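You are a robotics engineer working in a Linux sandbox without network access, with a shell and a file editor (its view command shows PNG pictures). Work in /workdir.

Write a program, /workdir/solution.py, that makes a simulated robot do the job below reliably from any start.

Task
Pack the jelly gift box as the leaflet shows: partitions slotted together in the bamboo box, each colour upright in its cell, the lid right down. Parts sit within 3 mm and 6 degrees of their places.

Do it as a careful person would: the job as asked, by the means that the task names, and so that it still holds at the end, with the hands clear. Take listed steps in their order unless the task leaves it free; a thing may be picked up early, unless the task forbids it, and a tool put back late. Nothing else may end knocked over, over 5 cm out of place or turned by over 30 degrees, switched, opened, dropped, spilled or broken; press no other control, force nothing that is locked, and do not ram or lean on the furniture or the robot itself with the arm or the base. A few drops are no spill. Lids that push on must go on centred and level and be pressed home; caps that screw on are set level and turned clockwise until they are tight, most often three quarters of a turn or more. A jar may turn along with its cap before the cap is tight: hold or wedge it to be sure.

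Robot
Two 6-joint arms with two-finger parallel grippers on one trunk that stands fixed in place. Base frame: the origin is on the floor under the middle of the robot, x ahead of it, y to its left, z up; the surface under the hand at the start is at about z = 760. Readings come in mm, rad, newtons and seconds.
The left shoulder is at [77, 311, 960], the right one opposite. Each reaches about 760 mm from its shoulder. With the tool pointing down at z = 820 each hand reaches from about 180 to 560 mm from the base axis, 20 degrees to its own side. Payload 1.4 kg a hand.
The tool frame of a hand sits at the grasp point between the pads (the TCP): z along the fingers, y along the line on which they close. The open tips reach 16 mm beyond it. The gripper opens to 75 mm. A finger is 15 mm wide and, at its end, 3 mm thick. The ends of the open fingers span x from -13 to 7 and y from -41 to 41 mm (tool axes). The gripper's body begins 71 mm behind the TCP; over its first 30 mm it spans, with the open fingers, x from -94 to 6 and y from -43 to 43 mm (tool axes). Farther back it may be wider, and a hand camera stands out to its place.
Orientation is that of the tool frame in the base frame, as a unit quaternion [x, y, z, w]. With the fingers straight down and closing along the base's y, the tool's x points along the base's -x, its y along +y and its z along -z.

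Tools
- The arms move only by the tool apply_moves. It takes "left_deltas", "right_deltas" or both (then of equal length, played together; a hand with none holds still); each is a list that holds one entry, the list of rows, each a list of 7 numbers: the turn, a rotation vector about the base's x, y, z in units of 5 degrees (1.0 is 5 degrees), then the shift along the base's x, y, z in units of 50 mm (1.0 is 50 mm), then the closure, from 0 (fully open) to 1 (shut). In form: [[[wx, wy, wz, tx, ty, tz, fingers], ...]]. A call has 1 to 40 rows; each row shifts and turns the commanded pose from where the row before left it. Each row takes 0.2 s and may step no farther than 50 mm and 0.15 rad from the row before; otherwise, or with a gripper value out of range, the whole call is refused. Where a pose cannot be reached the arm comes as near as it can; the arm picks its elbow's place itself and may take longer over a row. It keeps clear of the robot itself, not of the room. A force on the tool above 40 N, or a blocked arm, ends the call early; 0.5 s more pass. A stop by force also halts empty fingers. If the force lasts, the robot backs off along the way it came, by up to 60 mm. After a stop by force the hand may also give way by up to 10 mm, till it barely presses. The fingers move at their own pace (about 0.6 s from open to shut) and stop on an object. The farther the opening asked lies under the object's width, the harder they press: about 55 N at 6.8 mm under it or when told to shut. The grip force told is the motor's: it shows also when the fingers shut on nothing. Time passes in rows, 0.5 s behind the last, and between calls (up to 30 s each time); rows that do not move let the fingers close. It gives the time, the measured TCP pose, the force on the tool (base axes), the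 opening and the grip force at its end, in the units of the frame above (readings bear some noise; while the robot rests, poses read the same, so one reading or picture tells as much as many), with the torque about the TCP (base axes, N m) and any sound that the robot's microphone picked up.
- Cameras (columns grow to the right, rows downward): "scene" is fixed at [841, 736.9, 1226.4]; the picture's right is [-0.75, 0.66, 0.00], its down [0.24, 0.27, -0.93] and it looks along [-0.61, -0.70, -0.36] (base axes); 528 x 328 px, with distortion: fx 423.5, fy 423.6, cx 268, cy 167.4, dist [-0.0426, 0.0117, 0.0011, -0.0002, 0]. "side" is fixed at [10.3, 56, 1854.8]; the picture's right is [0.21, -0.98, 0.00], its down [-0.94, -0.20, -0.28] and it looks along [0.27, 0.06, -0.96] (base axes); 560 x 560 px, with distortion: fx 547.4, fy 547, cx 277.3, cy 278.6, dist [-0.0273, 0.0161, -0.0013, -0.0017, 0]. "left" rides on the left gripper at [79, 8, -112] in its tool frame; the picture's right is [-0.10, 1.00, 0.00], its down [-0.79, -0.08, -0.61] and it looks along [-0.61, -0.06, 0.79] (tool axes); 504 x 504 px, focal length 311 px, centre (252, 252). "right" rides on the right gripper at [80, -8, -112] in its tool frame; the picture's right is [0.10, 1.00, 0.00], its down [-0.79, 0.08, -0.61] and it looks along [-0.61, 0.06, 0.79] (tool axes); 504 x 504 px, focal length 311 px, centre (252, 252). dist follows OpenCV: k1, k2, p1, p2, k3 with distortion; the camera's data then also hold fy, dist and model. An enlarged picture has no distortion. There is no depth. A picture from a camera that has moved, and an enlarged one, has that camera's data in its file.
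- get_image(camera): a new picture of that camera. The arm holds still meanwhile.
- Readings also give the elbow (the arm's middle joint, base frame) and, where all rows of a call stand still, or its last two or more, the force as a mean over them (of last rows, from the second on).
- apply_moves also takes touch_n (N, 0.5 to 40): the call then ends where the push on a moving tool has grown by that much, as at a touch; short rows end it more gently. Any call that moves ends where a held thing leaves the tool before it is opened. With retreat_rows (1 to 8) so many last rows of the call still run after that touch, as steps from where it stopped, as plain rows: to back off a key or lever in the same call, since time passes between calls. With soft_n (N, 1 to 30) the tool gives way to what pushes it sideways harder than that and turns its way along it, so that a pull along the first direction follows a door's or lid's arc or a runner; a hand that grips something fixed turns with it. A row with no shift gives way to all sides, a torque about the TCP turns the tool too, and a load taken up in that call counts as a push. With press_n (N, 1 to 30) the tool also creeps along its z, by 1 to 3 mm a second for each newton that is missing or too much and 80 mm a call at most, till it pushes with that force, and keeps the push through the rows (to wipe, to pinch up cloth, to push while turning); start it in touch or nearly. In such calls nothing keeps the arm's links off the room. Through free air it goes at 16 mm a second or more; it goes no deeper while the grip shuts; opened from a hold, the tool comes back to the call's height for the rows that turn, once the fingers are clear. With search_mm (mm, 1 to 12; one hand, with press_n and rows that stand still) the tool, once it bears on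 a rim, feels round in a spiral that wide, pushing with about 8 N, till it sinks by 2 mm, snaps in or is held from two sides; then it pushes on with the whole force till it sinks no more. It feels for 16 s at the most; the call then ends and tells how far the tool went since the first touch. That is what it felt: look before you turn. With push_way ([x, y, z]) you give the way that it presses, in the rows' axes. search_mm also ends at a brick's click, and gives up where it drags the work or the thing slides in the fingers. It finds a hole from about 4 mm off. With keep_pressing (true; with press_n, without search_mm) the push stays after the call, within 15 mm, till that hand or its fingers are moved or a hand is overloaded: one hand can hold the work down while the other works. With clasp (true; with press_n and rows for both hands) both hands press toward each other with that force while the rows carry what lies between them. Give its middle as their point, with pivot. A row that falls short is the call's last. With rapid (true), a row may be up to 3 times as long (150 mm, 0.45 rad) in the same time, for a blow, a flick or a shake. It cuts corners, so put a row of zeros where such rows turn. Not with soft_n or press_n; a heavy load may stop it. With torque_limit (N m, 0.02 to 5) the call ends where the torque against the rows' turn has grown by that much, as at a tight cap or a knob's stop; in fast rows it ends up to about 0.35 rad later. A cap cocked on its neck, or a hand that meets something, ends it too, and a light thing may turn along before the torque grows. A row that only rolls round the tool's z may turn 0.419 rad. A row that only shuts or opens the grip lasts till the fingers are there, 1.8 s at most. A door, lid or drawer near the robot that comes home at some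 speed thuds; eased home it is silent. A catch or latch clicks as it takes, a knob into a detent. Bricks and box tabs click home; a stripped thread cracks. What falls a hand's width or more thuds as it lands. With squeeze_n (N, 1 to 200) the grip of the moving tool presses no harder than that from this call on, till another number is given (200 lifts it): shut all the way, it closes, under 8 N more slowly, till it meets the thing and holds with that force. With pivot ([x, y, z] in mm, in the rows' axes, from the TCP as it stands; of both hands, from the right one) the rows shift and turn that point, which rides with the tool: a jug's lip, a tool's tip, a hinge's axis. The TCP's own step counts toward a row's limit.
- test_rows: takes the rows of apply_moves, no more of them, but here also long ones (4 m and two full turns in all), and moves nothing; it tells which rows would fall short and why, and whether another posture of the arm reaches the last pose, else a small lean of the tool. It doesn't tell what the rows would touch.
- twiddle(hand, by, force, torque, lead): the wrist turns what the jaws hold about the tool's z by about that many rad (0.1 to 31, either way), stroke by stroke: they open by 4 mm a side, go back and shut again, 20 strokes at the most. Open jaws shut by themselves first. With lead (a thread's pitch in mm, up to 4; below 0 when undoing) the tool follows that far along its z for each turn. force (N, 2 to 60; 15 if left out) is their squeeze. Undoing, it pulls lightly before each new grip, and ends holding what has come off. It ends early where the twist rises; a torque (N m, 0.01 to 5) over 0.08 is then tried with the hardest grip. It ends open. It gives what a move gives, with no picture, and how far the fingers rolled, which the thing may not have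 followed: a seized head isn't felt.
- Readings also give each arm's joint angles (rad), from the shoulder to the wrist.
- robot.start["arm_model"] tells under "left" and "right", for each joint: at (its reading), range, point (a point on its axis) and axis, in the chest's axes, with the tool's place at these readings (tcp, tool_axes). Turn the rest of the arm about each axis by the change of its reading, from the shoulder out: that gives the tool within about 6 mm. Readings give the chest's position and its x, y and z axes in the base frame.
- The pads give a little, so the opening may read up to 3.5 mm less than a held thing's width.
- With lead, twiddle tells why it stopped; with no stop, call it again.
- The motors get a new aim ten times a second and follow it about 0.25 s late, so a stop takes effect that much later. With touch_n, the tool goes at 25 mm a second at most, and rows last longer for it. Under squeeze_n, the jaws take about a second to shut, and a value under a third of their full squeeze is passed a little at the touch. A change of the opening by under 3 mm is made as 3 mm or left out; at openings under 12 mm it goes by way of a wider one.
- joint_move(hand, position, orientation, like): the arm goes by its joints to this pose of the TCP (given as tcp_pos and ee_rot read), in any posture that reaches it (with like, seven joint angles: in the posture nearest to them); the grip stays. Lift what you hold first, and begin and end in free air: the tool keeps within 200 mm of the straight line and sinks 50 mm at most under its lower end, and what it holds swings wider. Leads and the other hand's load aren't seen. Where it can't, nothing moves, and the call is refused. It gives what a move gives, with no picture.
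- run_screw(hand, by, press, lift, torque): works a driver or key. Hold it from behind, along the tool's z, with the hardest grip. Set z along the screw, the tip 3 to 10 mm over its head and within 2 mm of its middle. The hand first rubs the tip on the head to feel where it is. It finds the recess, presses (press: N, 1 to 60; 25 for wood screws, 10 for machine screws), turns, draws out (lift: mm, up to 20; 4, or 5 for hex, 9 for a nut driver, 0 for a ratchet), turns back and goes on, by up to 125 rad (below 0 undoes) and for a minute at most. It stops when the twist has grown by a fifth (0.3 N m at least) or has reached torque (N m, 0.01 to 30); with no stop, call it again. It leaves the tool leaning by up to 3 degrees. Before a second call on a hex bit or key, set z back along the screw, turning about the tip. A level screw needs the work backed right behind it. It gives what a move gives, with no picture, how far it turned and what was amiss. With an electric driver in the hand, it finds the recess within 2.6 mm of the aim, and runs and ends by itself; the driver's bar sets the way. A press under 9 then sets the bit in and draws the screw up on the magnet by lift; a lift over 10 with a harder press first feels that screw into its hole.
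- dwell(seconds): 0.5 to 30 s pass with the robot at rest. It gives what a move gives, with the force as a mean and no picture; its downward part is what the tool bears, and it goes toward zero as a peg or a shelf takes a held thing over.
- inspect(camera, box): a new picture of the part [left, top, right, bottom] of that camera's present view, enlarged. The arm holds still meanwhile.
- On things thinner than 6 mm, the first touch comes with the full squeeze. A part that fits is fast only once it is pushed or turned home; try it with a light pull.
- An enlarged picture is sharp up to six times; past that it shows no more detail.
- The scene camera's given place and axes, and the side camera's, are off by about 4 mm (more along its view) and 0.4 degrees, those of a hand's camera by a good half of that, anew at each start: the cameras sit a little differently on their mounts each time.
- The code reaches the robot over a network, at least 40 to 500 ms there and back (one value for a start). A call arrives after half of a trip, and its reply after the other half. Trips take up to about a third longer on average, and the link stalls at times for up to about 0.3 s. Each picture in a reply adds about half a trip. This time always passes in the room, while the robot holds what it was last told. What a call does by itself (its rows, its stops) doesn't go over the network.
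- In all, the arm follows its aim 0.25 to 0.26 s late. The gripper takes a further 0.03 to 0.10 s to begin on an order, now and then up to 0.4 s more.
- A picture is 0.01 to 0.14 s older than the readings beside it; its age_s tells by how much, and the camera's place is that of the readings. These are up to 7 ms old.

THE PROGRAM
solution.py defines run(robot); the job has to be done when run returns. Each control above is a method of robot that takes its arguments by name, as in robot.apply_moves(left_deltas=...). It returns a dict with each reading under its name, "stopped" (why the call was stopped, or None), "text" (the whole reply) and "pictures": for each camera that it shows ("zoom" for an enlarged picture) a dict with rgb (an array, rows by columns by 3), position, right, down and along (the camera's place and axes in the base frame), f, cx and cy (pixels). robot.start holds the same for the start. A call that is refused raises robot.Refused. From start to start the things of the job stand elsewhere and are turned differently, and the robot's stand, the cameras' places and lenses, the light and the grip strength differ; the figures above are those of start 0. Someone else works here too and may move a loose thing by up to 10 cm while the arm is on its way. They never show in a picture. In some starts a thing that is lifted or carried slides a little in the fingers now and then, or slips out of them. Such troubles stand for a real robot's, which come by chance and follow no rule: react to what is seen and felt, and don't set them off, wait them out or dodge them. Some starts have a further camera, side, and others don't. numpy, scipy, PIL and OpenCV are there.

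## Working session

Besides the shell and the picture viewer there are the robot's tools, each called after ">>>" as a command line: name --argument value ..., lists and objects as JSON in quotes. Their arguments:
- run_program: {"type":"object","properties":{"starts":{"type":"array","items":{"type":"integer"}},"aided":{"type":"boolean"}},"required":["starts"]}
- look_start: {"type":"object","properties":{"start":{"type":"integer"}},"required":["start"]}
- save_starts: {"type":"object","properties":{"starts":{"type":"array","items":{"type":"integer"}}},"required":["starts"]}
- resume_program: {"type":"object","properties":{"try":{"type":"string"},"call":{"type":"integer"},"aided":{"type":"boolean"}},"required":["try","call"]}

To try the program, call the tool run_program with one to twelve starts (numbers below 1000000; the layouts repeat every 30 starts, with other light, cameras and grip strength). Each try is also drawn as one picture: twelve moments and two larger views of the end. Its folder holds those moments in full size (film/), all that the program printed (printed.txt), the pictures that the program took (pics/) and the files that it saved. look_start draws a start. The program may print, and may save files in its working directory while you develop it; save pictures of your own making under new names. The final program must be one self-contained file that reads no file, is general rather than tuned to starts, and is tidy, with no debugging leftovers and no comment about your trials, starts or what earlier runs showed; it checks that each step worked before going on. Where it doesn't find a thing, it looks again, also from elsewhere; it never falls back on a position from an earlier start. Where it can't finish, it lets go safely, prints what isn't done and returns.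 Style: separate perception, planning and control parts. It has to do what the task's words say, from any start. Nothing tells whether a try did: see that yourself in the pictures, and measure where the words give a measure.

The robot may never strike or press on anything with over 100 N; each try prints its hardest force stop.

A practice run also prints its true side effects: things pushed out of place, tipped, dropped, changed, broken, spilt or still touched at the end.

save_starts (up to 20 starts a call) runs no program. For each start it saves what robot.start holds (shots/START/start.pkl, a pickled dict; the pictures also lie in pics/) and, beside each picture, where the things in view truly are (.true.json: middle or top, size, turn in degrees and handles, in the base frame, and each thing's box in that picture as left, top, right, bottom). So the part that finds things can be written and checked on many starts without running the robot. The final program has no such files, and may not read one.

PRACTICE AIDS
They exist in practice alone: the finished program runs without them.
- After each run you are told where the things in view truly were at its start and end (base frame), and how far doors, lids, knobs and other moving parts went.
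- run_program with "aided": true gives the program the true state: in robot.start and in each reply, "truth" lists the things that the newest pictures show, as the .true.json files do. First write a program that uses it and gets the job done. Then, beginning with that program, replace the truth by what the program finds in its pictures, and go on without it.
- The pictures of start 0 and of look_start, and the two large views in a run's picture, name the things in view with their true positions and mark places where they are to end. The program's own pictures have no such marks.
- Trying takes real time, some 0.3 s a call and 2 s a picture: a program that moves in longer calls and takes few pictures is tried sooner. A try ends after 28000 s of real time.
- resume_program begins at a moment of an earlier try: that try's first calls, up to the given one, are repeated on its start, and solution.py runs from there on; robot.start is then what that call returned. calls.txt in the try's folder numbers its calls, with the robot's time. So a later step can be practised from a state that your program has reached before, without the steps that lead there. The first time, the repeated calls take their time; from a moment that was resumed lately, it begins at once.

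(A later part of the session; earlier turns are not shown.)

View /workdir/v/side0.png

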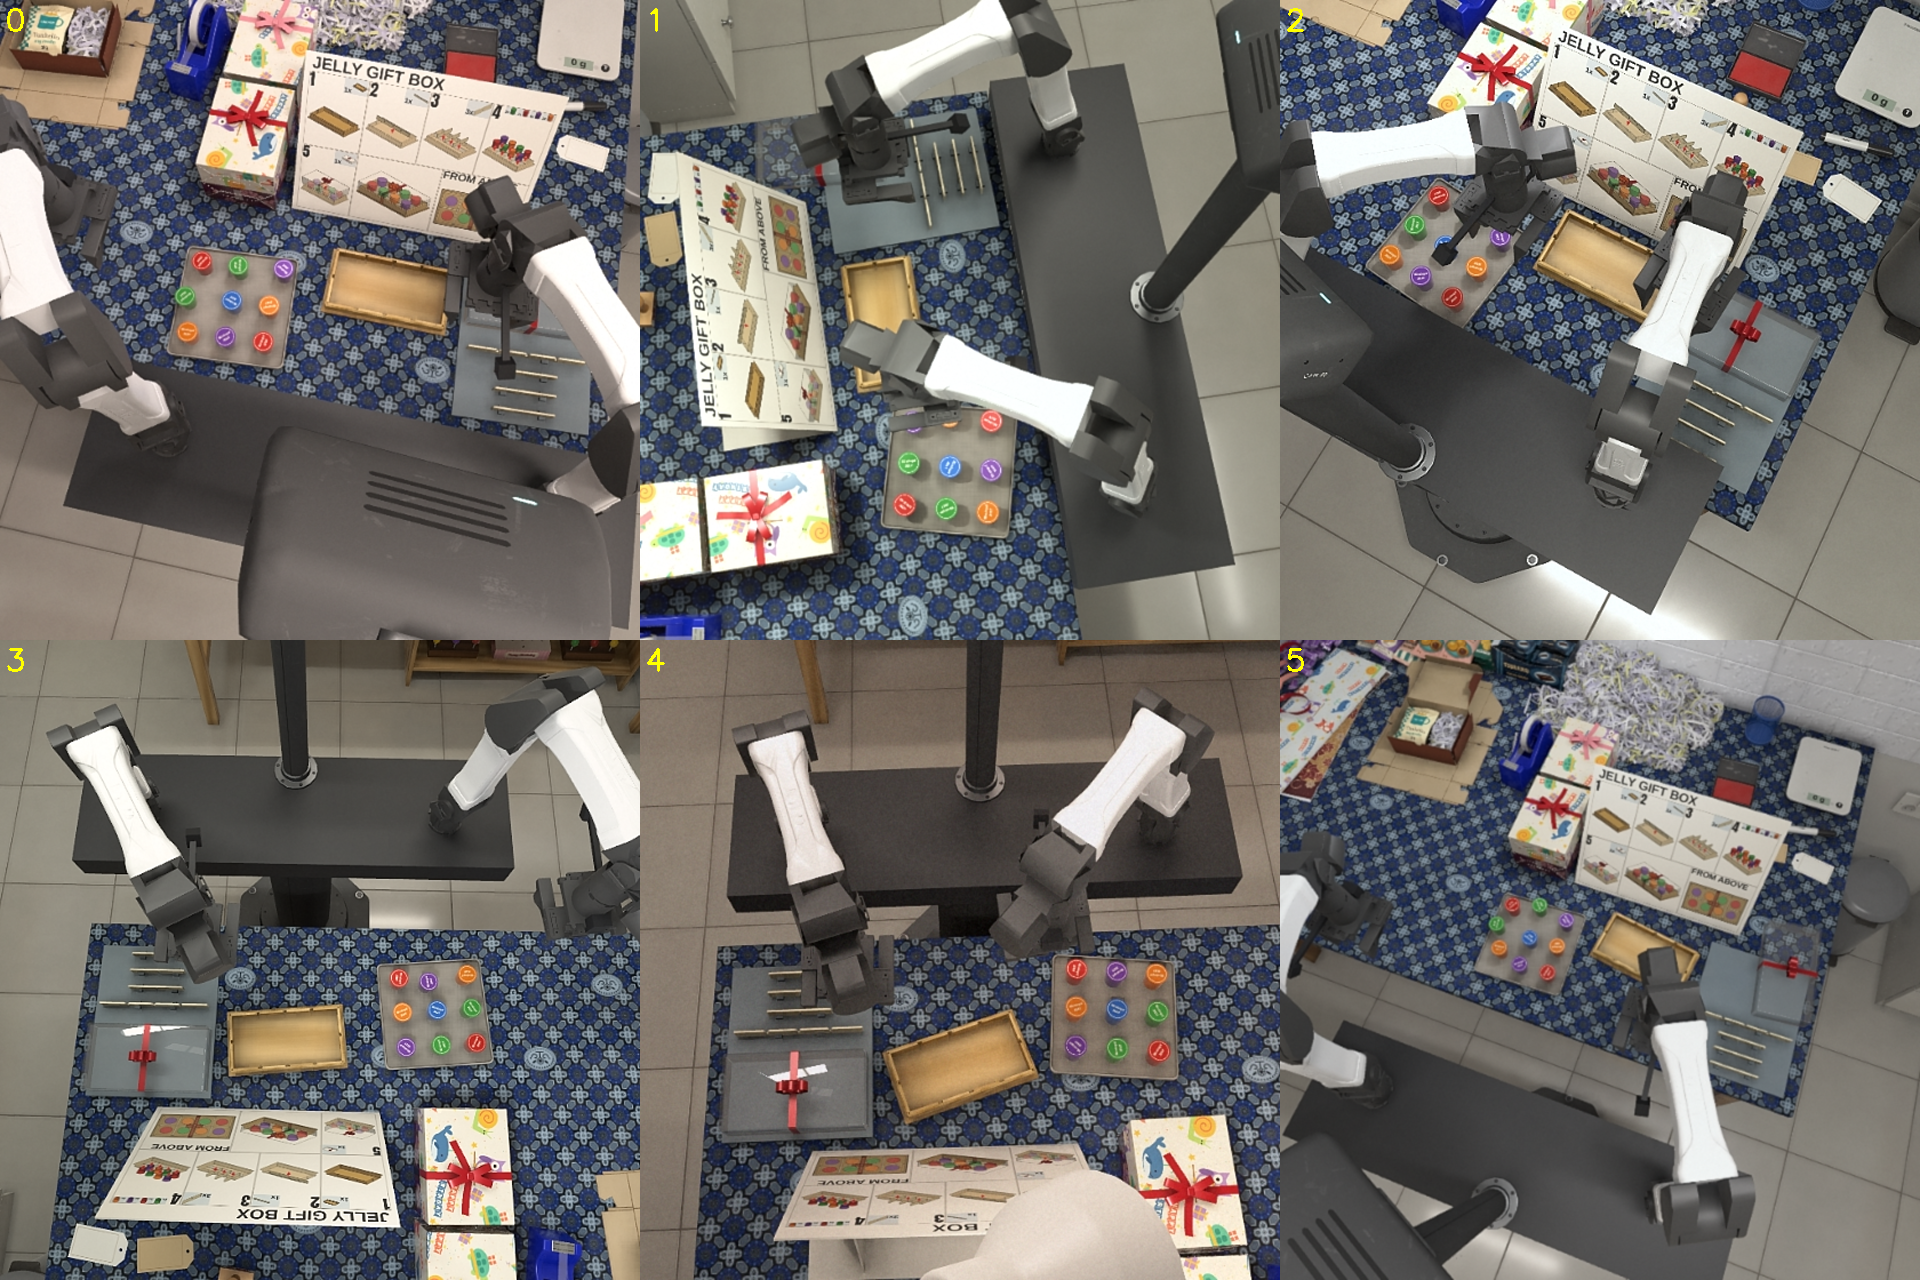

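View /workdir/v/side6.png

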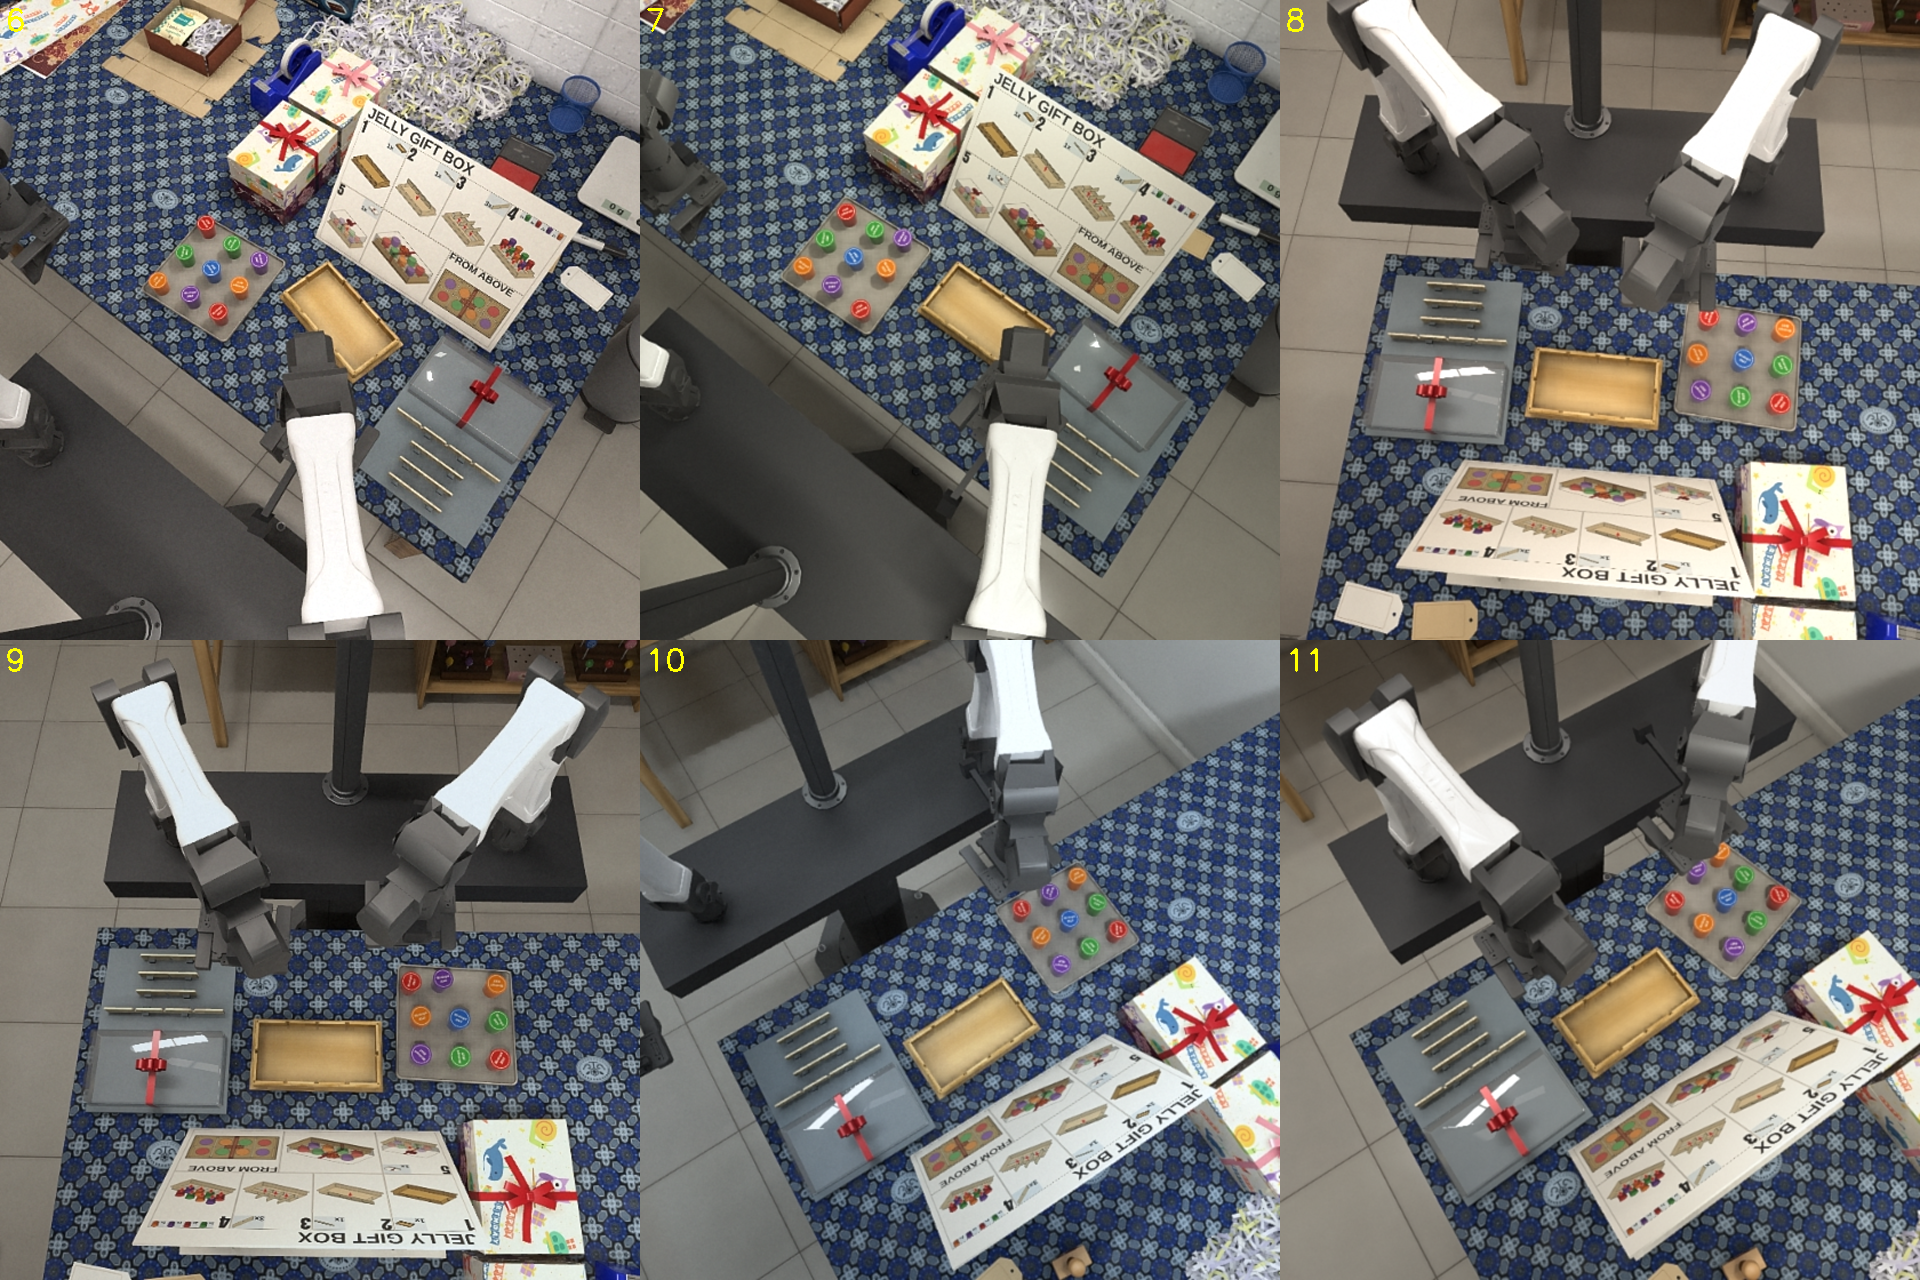

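View /workdir/v/side12.png

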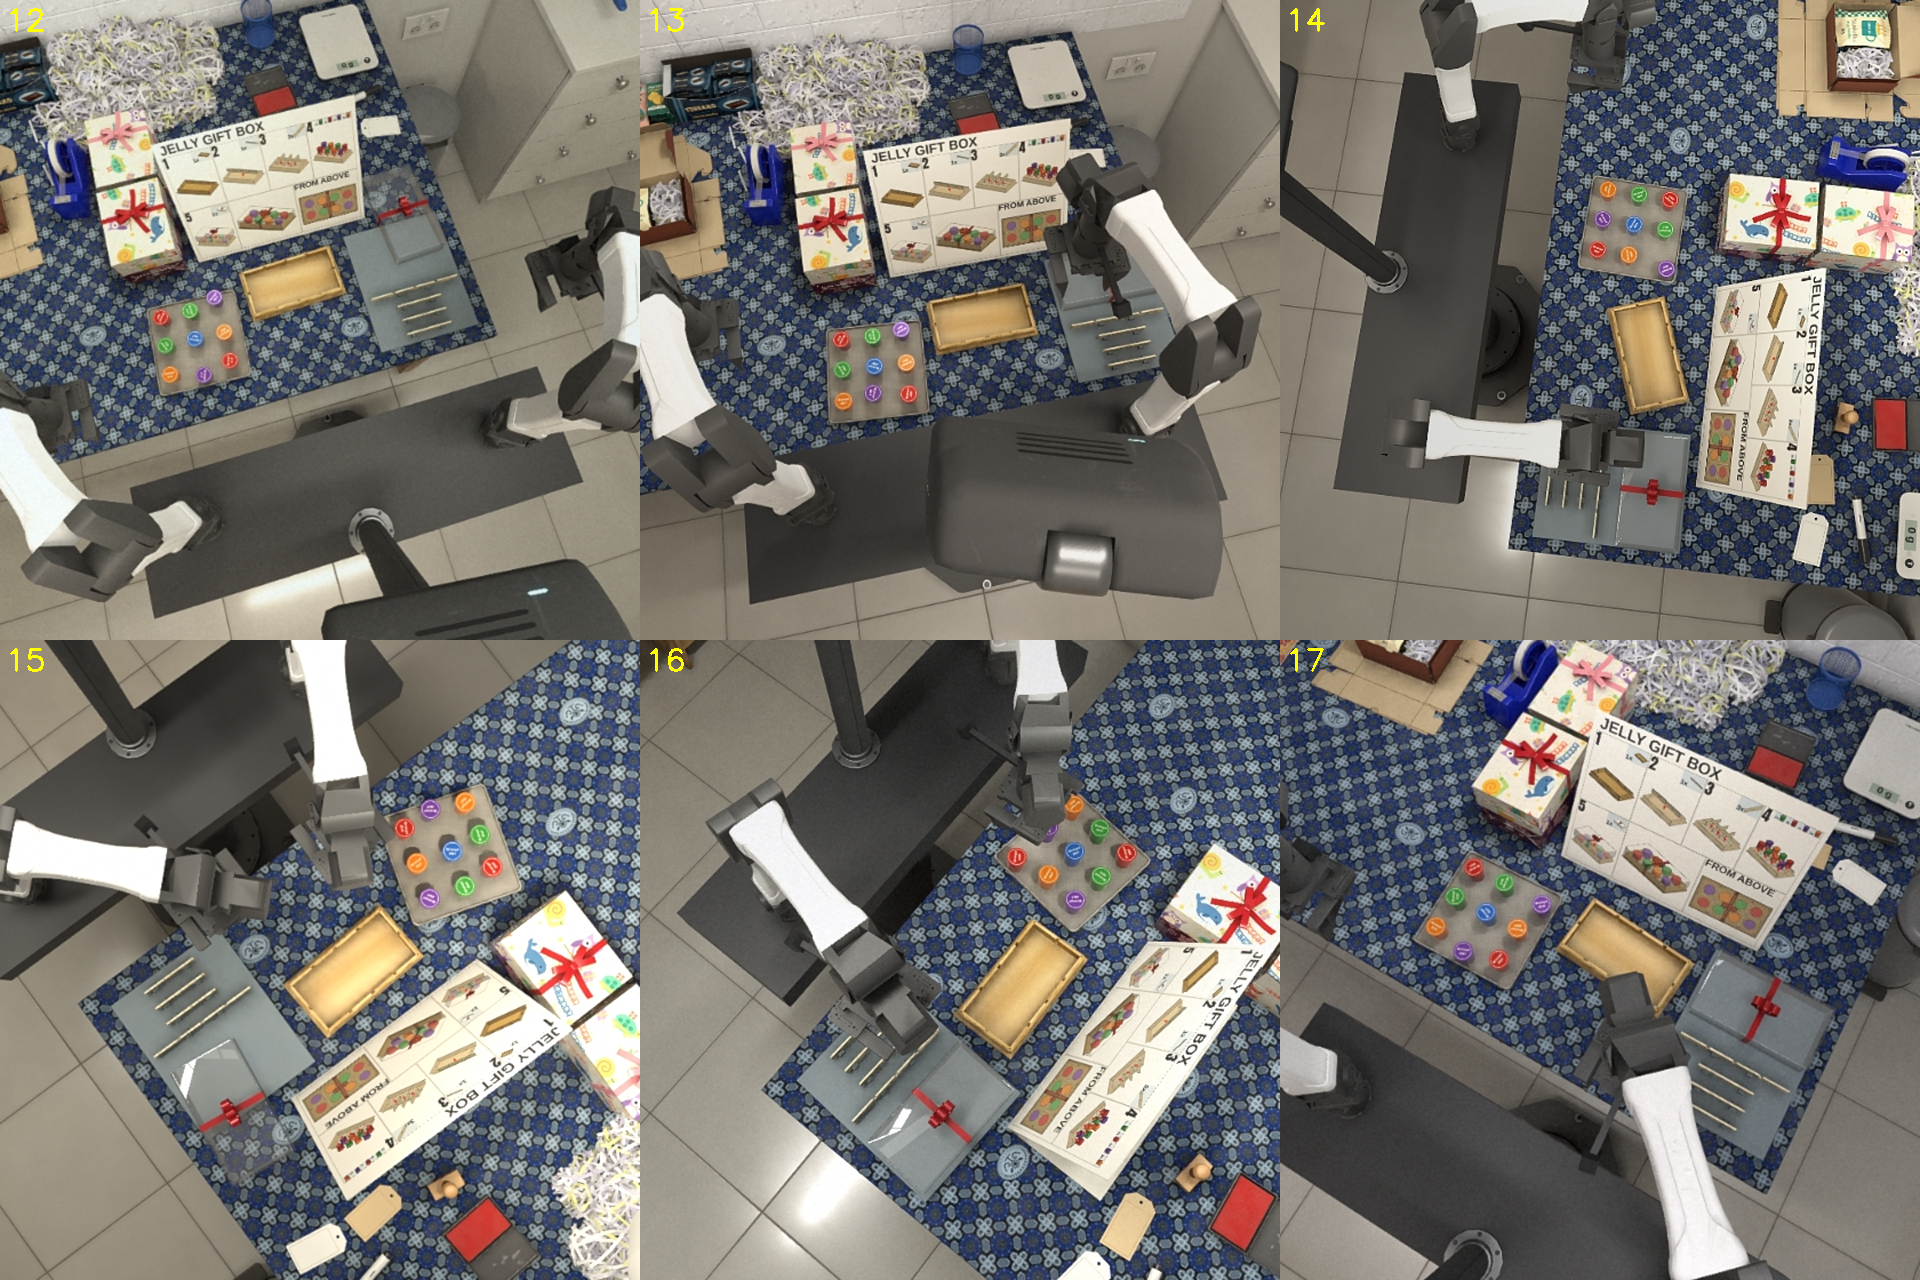

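```bash
cd /workdir; cat > solution.py <<'E'
import numpy as np, pickle, os, time
from scipy.spatial.transform import Rotation as R
def go(robot, st, hand, p, rot, g=0):
    p0=np.array(st[hand+'_tcp_pos']); r0=R.from_quat(st[hand+'_ee_rot'])
    d=np.array(p)-p0; w=(rot*r0.inv()).as_rotvec()
    n=int(max(1,np.ceil(np.linalg.norm(d)/40),np.ceil(np.linalg.norm(w)/0.12)))
    rows=[list(np.degrees(w)/5/n)+list(d/50/n)+[g]]*n+[[0]*6+[g]]*2
    t=time.time()
    r=robot.apply_moves(**{hand+'_deltas':[rows]})
    print(time.time()-t, p, r['text'], list(r['pictures']))
    return r
def run(robot):
    print(os.getcwd(), [a for a in dir(robot) if not a.startswith('_')])
    st=robot.start
    print(st.get('truth'))
    t=time.time()
    r=robot.inspect(camera='side',box=[255,40,505,290]); print(time.time()-t, r['text'], r.keys(), {k:v for k,v in r['pictures']['zoom'].items() if k!='rgb'}, r['pictures']['zoom']['rgb'].shape)
    D=R.from_quat([0,1,0,0])
    st=go(robot,st,'right',[400,-20,900],D)
    t=time.time()
    r=robot.get_image(camera='right'); print(time.time()-t)
    r=robot.inspect(camera='right',box=[100,0,400,300])
    r=robot.inspect(camera='side',box=[370,130,470,230])
    st=go(robot,st,'right',[330,-260,860],D)
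    r=robot.get_image(camera='right')
    r=robot.inspect(camera='side',box=[255,40,505,290])
    r=robot.inspect(camera='side',box=[280,200,400,320])
    st=go(robot,st,'right',[430,-260,900],D)
    r=robot.get_image(camera='right')
    r=robot.inspect(camera='scene',box=[90,140,270,250])
    st=go(robot,st,'right',[400,-100,1000],R.from_euler('y',-25,degrees=True)*D)
    r=robot.get_image(camera='right')
E
```

```text
(no output)
```

>>> run_program --starts '[0]' --aided true

```text
start 0: the program ran to its end; ended at 11 s after 14 calls; force stops 0; side effects: none; picture: runs/004_start0/film.png
truly, at the start (base frame, mm): bamboo box middle [400.0, 0.0, 773.0], turned -90.0 degrees; jelly cup middle [242.0, 333.0, 783.0], turned -86.0 degrees; jelly cup middle [246.0, 266.0, 783.0], turned -46.0 degrees; jelly cup middle [251.0, 199.0, 783.0], turned -6.0 degrees; jelly cup middle [304.0, 354.0, 783.0], turned 145.0 degrees; jelly cup middle [318.0, 204.0, 783.0], turned 114.0 degrees; jelly cup middle [375.0, 342.0, 783.0], turned 154.0 degrees; jelly cup middle [380.0, 275.0, 783.0], turned -166.0 degrees; jelly cup middle [391.0, 194.0, 783.0], turned 62.0 degrees; long partition middle [327.0, -261.0, 777.0], turned -87.0 degrees; short partition middle [225.0, -266.0, 777.0], turned -87.0 degrees; short partition middle [259.0, -264.0, 777.0], turned -87.0 degrees; short partition middle [293.0, -263.0, 777.0], turned -87.0 degrees; clear lid middle [432.0, -255.0, 799.0], turned -87.0 degrees; partition board middle [354.0, -259.0, 767.0], turned -87.0 degrees; blue jelly cup middle [313.0, 270.0, 783.0], turned 74.0 degrees
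truly, at the end (base frame, mm): bamboo box middle [400.0, 0.0, 773.0], turned -90.0 degrees; jelly cup middle [242.0, 333.0, 783.0], turned -86.0 degrees; jelly cup middle [246.0, 266.0, 783.0], turned -46.0 degrees; jelly cup middle [251.0, 199.0, 783.0], turned -6.0 degrees; jelly cup middle [304.0, 354.0, 783.0], turned 145.0 degrees; jelly cup middle [318.0, 204.0, 783.0], turned 114.0 degrees; jelly cup middle [375.0, 342.0, 783.0], turned 154.0 degrees; jelly cup middle [380.0, 275.0, 783.0], turned -166.0 degrees; jelly cup middle [391.0, 194.0, 783.0], turned 62.0 degrees; long partition middle [327.0, -261.0, 777.0], turned -87.0 degrees; short partition middle [225.0, -266.0, 777.0], turned -87.0 degrees; short partition middle [259.0, -264.0, 777.0], turned -87.0 degrees; short partition middle [293.0, -263.0, 777.0], turned -87.0 degrees; clear lid middle [432.0, -255.0, 799.0], turned -87.0 degrees; jelly box leaflet middle [625.0, 0.0, 893.0], turned -90.0 degrees; partition board middle [354.0, -259.0, 767.0], turned -87.0 degrees
05, 0.33, -0.36]
left_moment: [0.01, 0.03, -0.02]
left_gripper_width: 74.9
left_finger_force: 0.1
left_joint angles: [-0.581, 0.093, 0.0, 1.545, 1.494, 1.573, -0.578]
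left_elbow: [96.9, 324.0, 1223.0]
right_tcp_pos: [331.1, -258.3, 856.7]
right_ee_rot: [0.004, 1.0, -0.006, -0.007]
right_contact_force: [4.2, 1.2, -0.7]
right_mean force: [4.03, 1.15, -0.1]
right_moment: [-0.07, 0.04, -0.05]
right_gripper_width: 74.9
right_finger_force: 0.1
right_joint angles: [0.136, 0.3, 0.0, 1.99, 0.869, 1.581, 0.145]
right_elbow: [156.9, -287.0, 1211.8]
right joints allow a turn about the tool's z of: [1.92, -2.269]
chest position: [0.0, 0.0, 960.2]
chest axes: [[1.0, 0.0, 0.0], [0.0, 1.0, 0.0], [0.0, 0.0, 1.0]] []
0.9667067527770996 [430, -260, 900] time_s: 7.9
left_tcp_pos: [262.5, 462.2, 1025.7]
left_ee_rot: [-0.002, 1.0, 0.003, 0.003]
left_contact_force: [0.5, 0.1, -0.3]
left_mean force: [-0.06, 0.0, 0.07]
left_moment: [-0.03, 0.02, -0.01]
left_gripper_width: 74.9
left_finger_force: 0.1
left_joint angles: [-0.581, 0.093, 0.0, 1.545, 1.494, 1.573, -0.578]
left_elbow: [96.9, 324.0, 1223.0]
right_tcp_pos: [429.7, -258.7, 903.9]
right_ee_rot: [0.0, 1.0, 0.004, 0.007]
right_contact_force: [-6.6, 1.2, -1.8]
right_mean force: [-6.18, 0.04, -1.5]
right_moment: [-0.05, -0.02, -0.03]
right_gripper_width: 74.9
right_finger_force: 0.0
right_joint angles: [0.096, 0.571, 0.0, 1.391, 1.166, 1.562, 0.096]
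right_elbow: [221.9, -284.0, 1181.8]
right joints allow a turn about the tool's z of: [1.92, -2.269]
chest position: [0.0, 0.0, 960.2]
chest axes: [[1.0, 0.0, 0.0], [0.0, 1.0, 0.0], [0.0, 0.0, 1.0]] []
1.188617467880249 [400, -100, 1000] time_s: 10.4
left_tcp_pos: [262.5, 462.2, 1025.7]
left_ee_rot: [-0.002, 1.0, 0.003, 0.003]
left_contact_force: [-0.9, 0.0, -0.4]
left_mean force: [-0.38, -0.11, 0.01]
left_moment: [-0.01, 0.02, 0.0]
left_gripper_width: 74.9
left_finger_force: 0.0
left_joint angles: [-0.581, 0.093, 0.0, 1.545, 1.494, 1.573, -0.578]
left_elbow: [96.9, 324.0, 1223.0]
right_tcp_pos: [400.0, -98.9, 989.1]
right_ee_rot: [-0.006, 0.979, 0.001, 0.205]
right_contact_force: [-1.4, -1.3, -2.8]
right_mean force: [1.34, 0.4, -2.97]
right_moment: [0.06, 0.01, 0.1]
right_gripper_width: 74.9
right_finger_force: 0.0
right_joint angles: [0.569, 0.288, 0.0, 1.463, 1.037, 1.784, 0.518]
right_elbow: [140.0, -249.0, 1213.0]
right joints allow a turn about the tool's z of: [1.571, -2.618]
chest position: [0.0, 0.0, 960.2]
chest axes: [[1.0, 0.0, 0.0], [0.0, 1.0, 0.0], [0.0, 0.0, 1.0]] []
```

```bash
cd /workdir/runs/004_start0; ls -R .; head -c 3500 printed.txt; cat calls.txt | cut -c1-200
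```

```text
.:
calls.txt
film
film.png
pics
printed.txt
solution.py

./film:
00_0s.png
01_0s.png
02_6s.png
03_6s.png
04_6s.png
05_6s.png
06_11s.png
07_11s.png
08_11s.png
09_11s.png
10_11s.png
11_11s.png

./pics:
000_left.json
000_left.png
000_right.json
000_right.png
000_scene.json
000_scene.png
000_side.json
000_side.png
001_zoom.json
001_zoom.png
003_right.json
003_right.png
004_zoom.json
004_zoom.png
005_zoom.json
005_zoom.png
008_right.json
008_right.png
009_zoom.json
009_zoom.png
010_zoom.json
010_zoom.png
012_right.json
012_right.png
013_zoom.json
013_zoom.png
015_right.json
015_right.png
/workdir/runs/004_start0 ['Refused', 'start']
[{'name': 'bamboo box', 'centre': [400.0, 0.0, 773.0], 'size': [230.0, 126.0, 27.0], 'yaw': -90.0, 'tilt': 0, 'foot_top_z': [760.0, 787.0]}, {'name': 'jelly cup', 'centre': [242.0, 333.0, 783.0], 'size': [35.0, 35.0, 38.0], 'yaw': -86.0, 'tilt': 0, 'foot_top_z': [764.0, 802.0]}, {'name': 'jelly cup', 'centre': [246.0, 266.0, 783.0], 'size': [35.0, 35.0, 38.0], 'yaw': -46.0, 'tilt': 0, 'foot_top_z': [764.0, 802.0]}, {'name': 'jelly cup', 'centre': [251.0, 199.0, 783.0], 'size': [35.0, 35.0, 38.0], 'yaw': -6.0, 'tilt': 0, 'foot_top_z': [764.0, 802.0]}, {'name': 'jelly cup', 'centre': [304.0, 354.0, 783.0], 'size': [35.0, 35.0, 38.0], 'yaw': 145.0, 'tilt': 0, 'foot_top_z': [764.0, 802.0]}, {'name': 'jelly cup', 'centre': [318.0, 204.0, 783.0], 'size': [35.0, 35.0, 38.0], 'yaw': 114.0, 'tilt': 0, 'foot_top_z': [764.0, 802.0]}, {'name': 'jelly cup', 'centre': [375.0, 342.0, 783.0], 'size': [35.0, 35.0, 38.0], 'yaw': 154.0, 'tilt': 0, 'foot_top_z': [764.0, 802.0]}, {'name': 'jelly cup', 'centre': [380.0, 275.0, 783.0], 'size': [35.0, 35.0, 38.0], 'yaw': -166.0, 'tilt': 0, 'foot_top_z': [764.0, 802.0]}, {'name': 'jelly cup', 'centre': [391.0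, 194.0, 783.0], 'size': [35.0, 35.0, 38.0], 'yaw': 62.0, 'tilt': 0, 'foot_top_z': [764.0, 802.0]}, {'name': 'long partition', 'centre': [327.0, -261.0, 777.0], 'size': [211.0, 3.0, 22.0], 'yaw': -87.0, 'tilt': 0, 'foot_top_z': [766.0, 788.0]}, {'name': 'short partition', 'centre': [225.0, -266.0, 777.0], 'size': [107.0, 3.0, 22.0], 'yaw': -87.0, 'tilt': 0, 'foot_top_z': [766.0, 788.0]}, {'name': 'short partition', 'centre': [259.0, -264.0, 777.0], 'size': [107.0, 3.0, 22.0], 'yaw': -87.0, 'tilt': 0, 'foot_top_z': [766.0, 788.0]}, {'name': 'short partition', 'centre': [293.0, -263.0, 777.0], 'size': [107.0, 3.0, 22.0], 'yaw': -87.0, 'tilt': 0, 'foot_top_z': [766.0, 788.0]}, {'name': 'clear lid', 'centre': [432.0, -255.0, 799.0], 'size': [228.0, 124.0, 67.0], 'yaw': -87.0, 'tilt': 0, 'foot_top_z': [766.0, 833.0]}, {'name': 'partition board', 'centre': [354.0, -259.0, 767.0], 'size': [240.0, 300.0, 14.0], 'yaw': -87.0, 'tilt': 0, 'foot_top_z': [760.0, 774.0]}, {'name': 'blue jelly cup', 'centre': [313.0, 270.0, 783.0], 'size': [35.0, 35.0, 38.0], 'yaw': 74.0, 'tilt': 0, 'foot_top_z': [764.0, 802.0]}]
0.8275799751281738 2.22 times; it has an f, cx and cy of its own dict_keys(['stopped', 'text', '2.22 times; it has an f, cx and cy of its own', 'truth', 'pictures']) {'position': array([  10.3,   56. , 1854.8]), 'right': array([ 0.2062, -0.9785,  0.    ]), 'down': array([-0.9399, -0.1981, -0.2782]), 'along': array([ 0.2723,  0.0574, -0.9605]), 'f': 1215.2, 'cx': 49.5, 'cy': 534.0, 'age_s': 0.054} (560, 560, 3)
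1.227837324142456 [400, -20, 900] time_s: 2.3
left_tcp_pos: [262.4, 462.3, 1025.7]
left_ee_rot: [-0.002, 1.0, 0.003, 0.003]
left_contact_force: [-0.7, 0.7, -1.4]
left_mean force: [-0.14, -0.15, 0.14]
left_moment: [-0.02, 0.02, 0.01]
left_gripper_width: 74.9
left_finger_force: 0.0
left_joint angles: [-0.581, 0.093, 0.0, 1.545, 1.494, 1.573, -0.578]
left_elbow: [96.9, 324.0, 1223.0]
right_tcp_pos: [399.2, -23.6, 903.7]
right_ee_rot: [-0.002, 1.0, -0.001, 0.003]
right_contact_force: [-6.4, -5.5, -1.4]
right_mean force: [-7.17, -6.32, -2.41]
right_moment: [-0.03, -0.03, 0.0]
right_gripper_width: 74.9
right_finger_force: 0.1
right_joint angles: [0.627, 0.853, 0.0, 0.913, 1.368, 1.576, 0.623]
right_elbow: [237.1, -171.1, 1133.1]
right joints allow a turn about the too1 0.2 s inspect
2 2.3 s apply_moves
3 2.5 s get_image
4 2.8 s inspect
5 3.0 s inspect
6 5.5 s apply_moves
7 5.7 s get_image
8 5.9 s inspect
9 6.2 s inspect
10 7.9 s apply_moves
11 8.0 s get_image
12 8.2 s inspect
13 10.4 s apply_moves
14 10.6 s get_image
```

View /workdir/runs/004_start0/film.png

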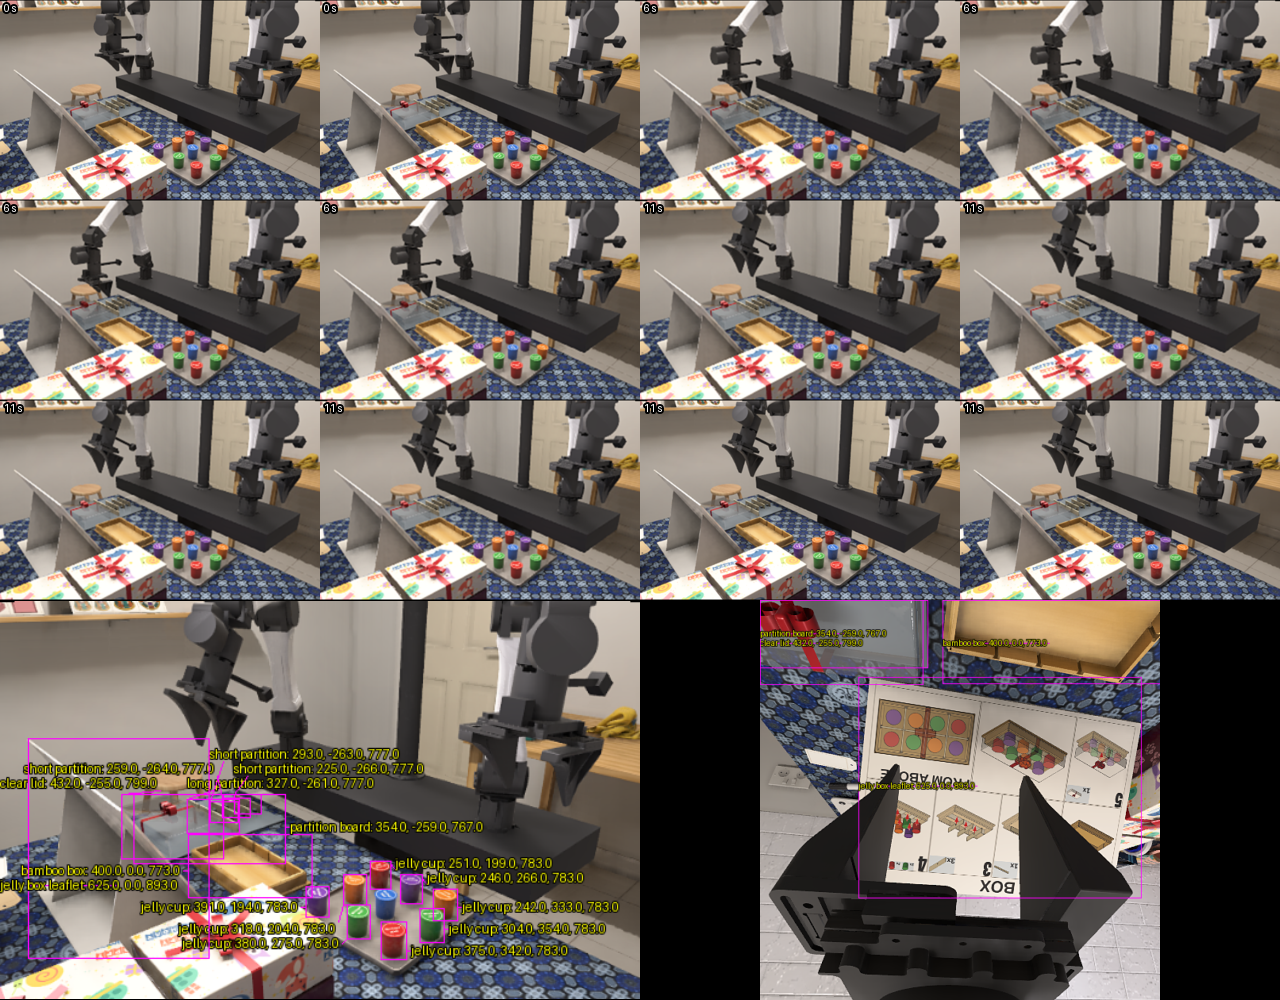

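```bash
cd /workdir; cat > m.py <<'E'
import sys,numpy as np,cv2
from PIL import Image
# m.py out cols size files...
out,cols,size=sys.argv[1],int(sys.argv[2]),int(sys.argv[3])
ims=[]
for f in sys.argv[4:]:
    im=np.array(Image.open(f).convert('RGB')); s=size/max(im.shape[:2])
    im=cv2.resize(im,None,fx=s,fy=s,interpolation=cv2.INTER_CUBIC if s>1 else cv2.INTER_AREA)
    c=np.zeros((size,size,3),np.uint8); c[:im.shape[0],:im.shape[1]]=im[:size,:size]
    cv2.putText(c,f.split('/')[-1][:-4],(5,18),0,0.55,(255,255,0),1)
    ims.append(c)
while len(ims)%cols: ims.append(np.zeros_like(ims[0]))
Image.fromarray(np.vstack([np.hstack(ims[i:i+cols]) for i in range(0,len(ims),cols)])).save(out)
E
P=runs/004_start0/pics; python3 m.py v/a.png 2 900 $P/009_zoom.png $P/010_zoom.png;  python3 m.py v/b.png 3 640 $P/003_right.png $P/004_zoom.png $P/008_right.png $P/012_right.png $P/013_zoom.png $P/005_zoom.png
```

```text
(no output)
```

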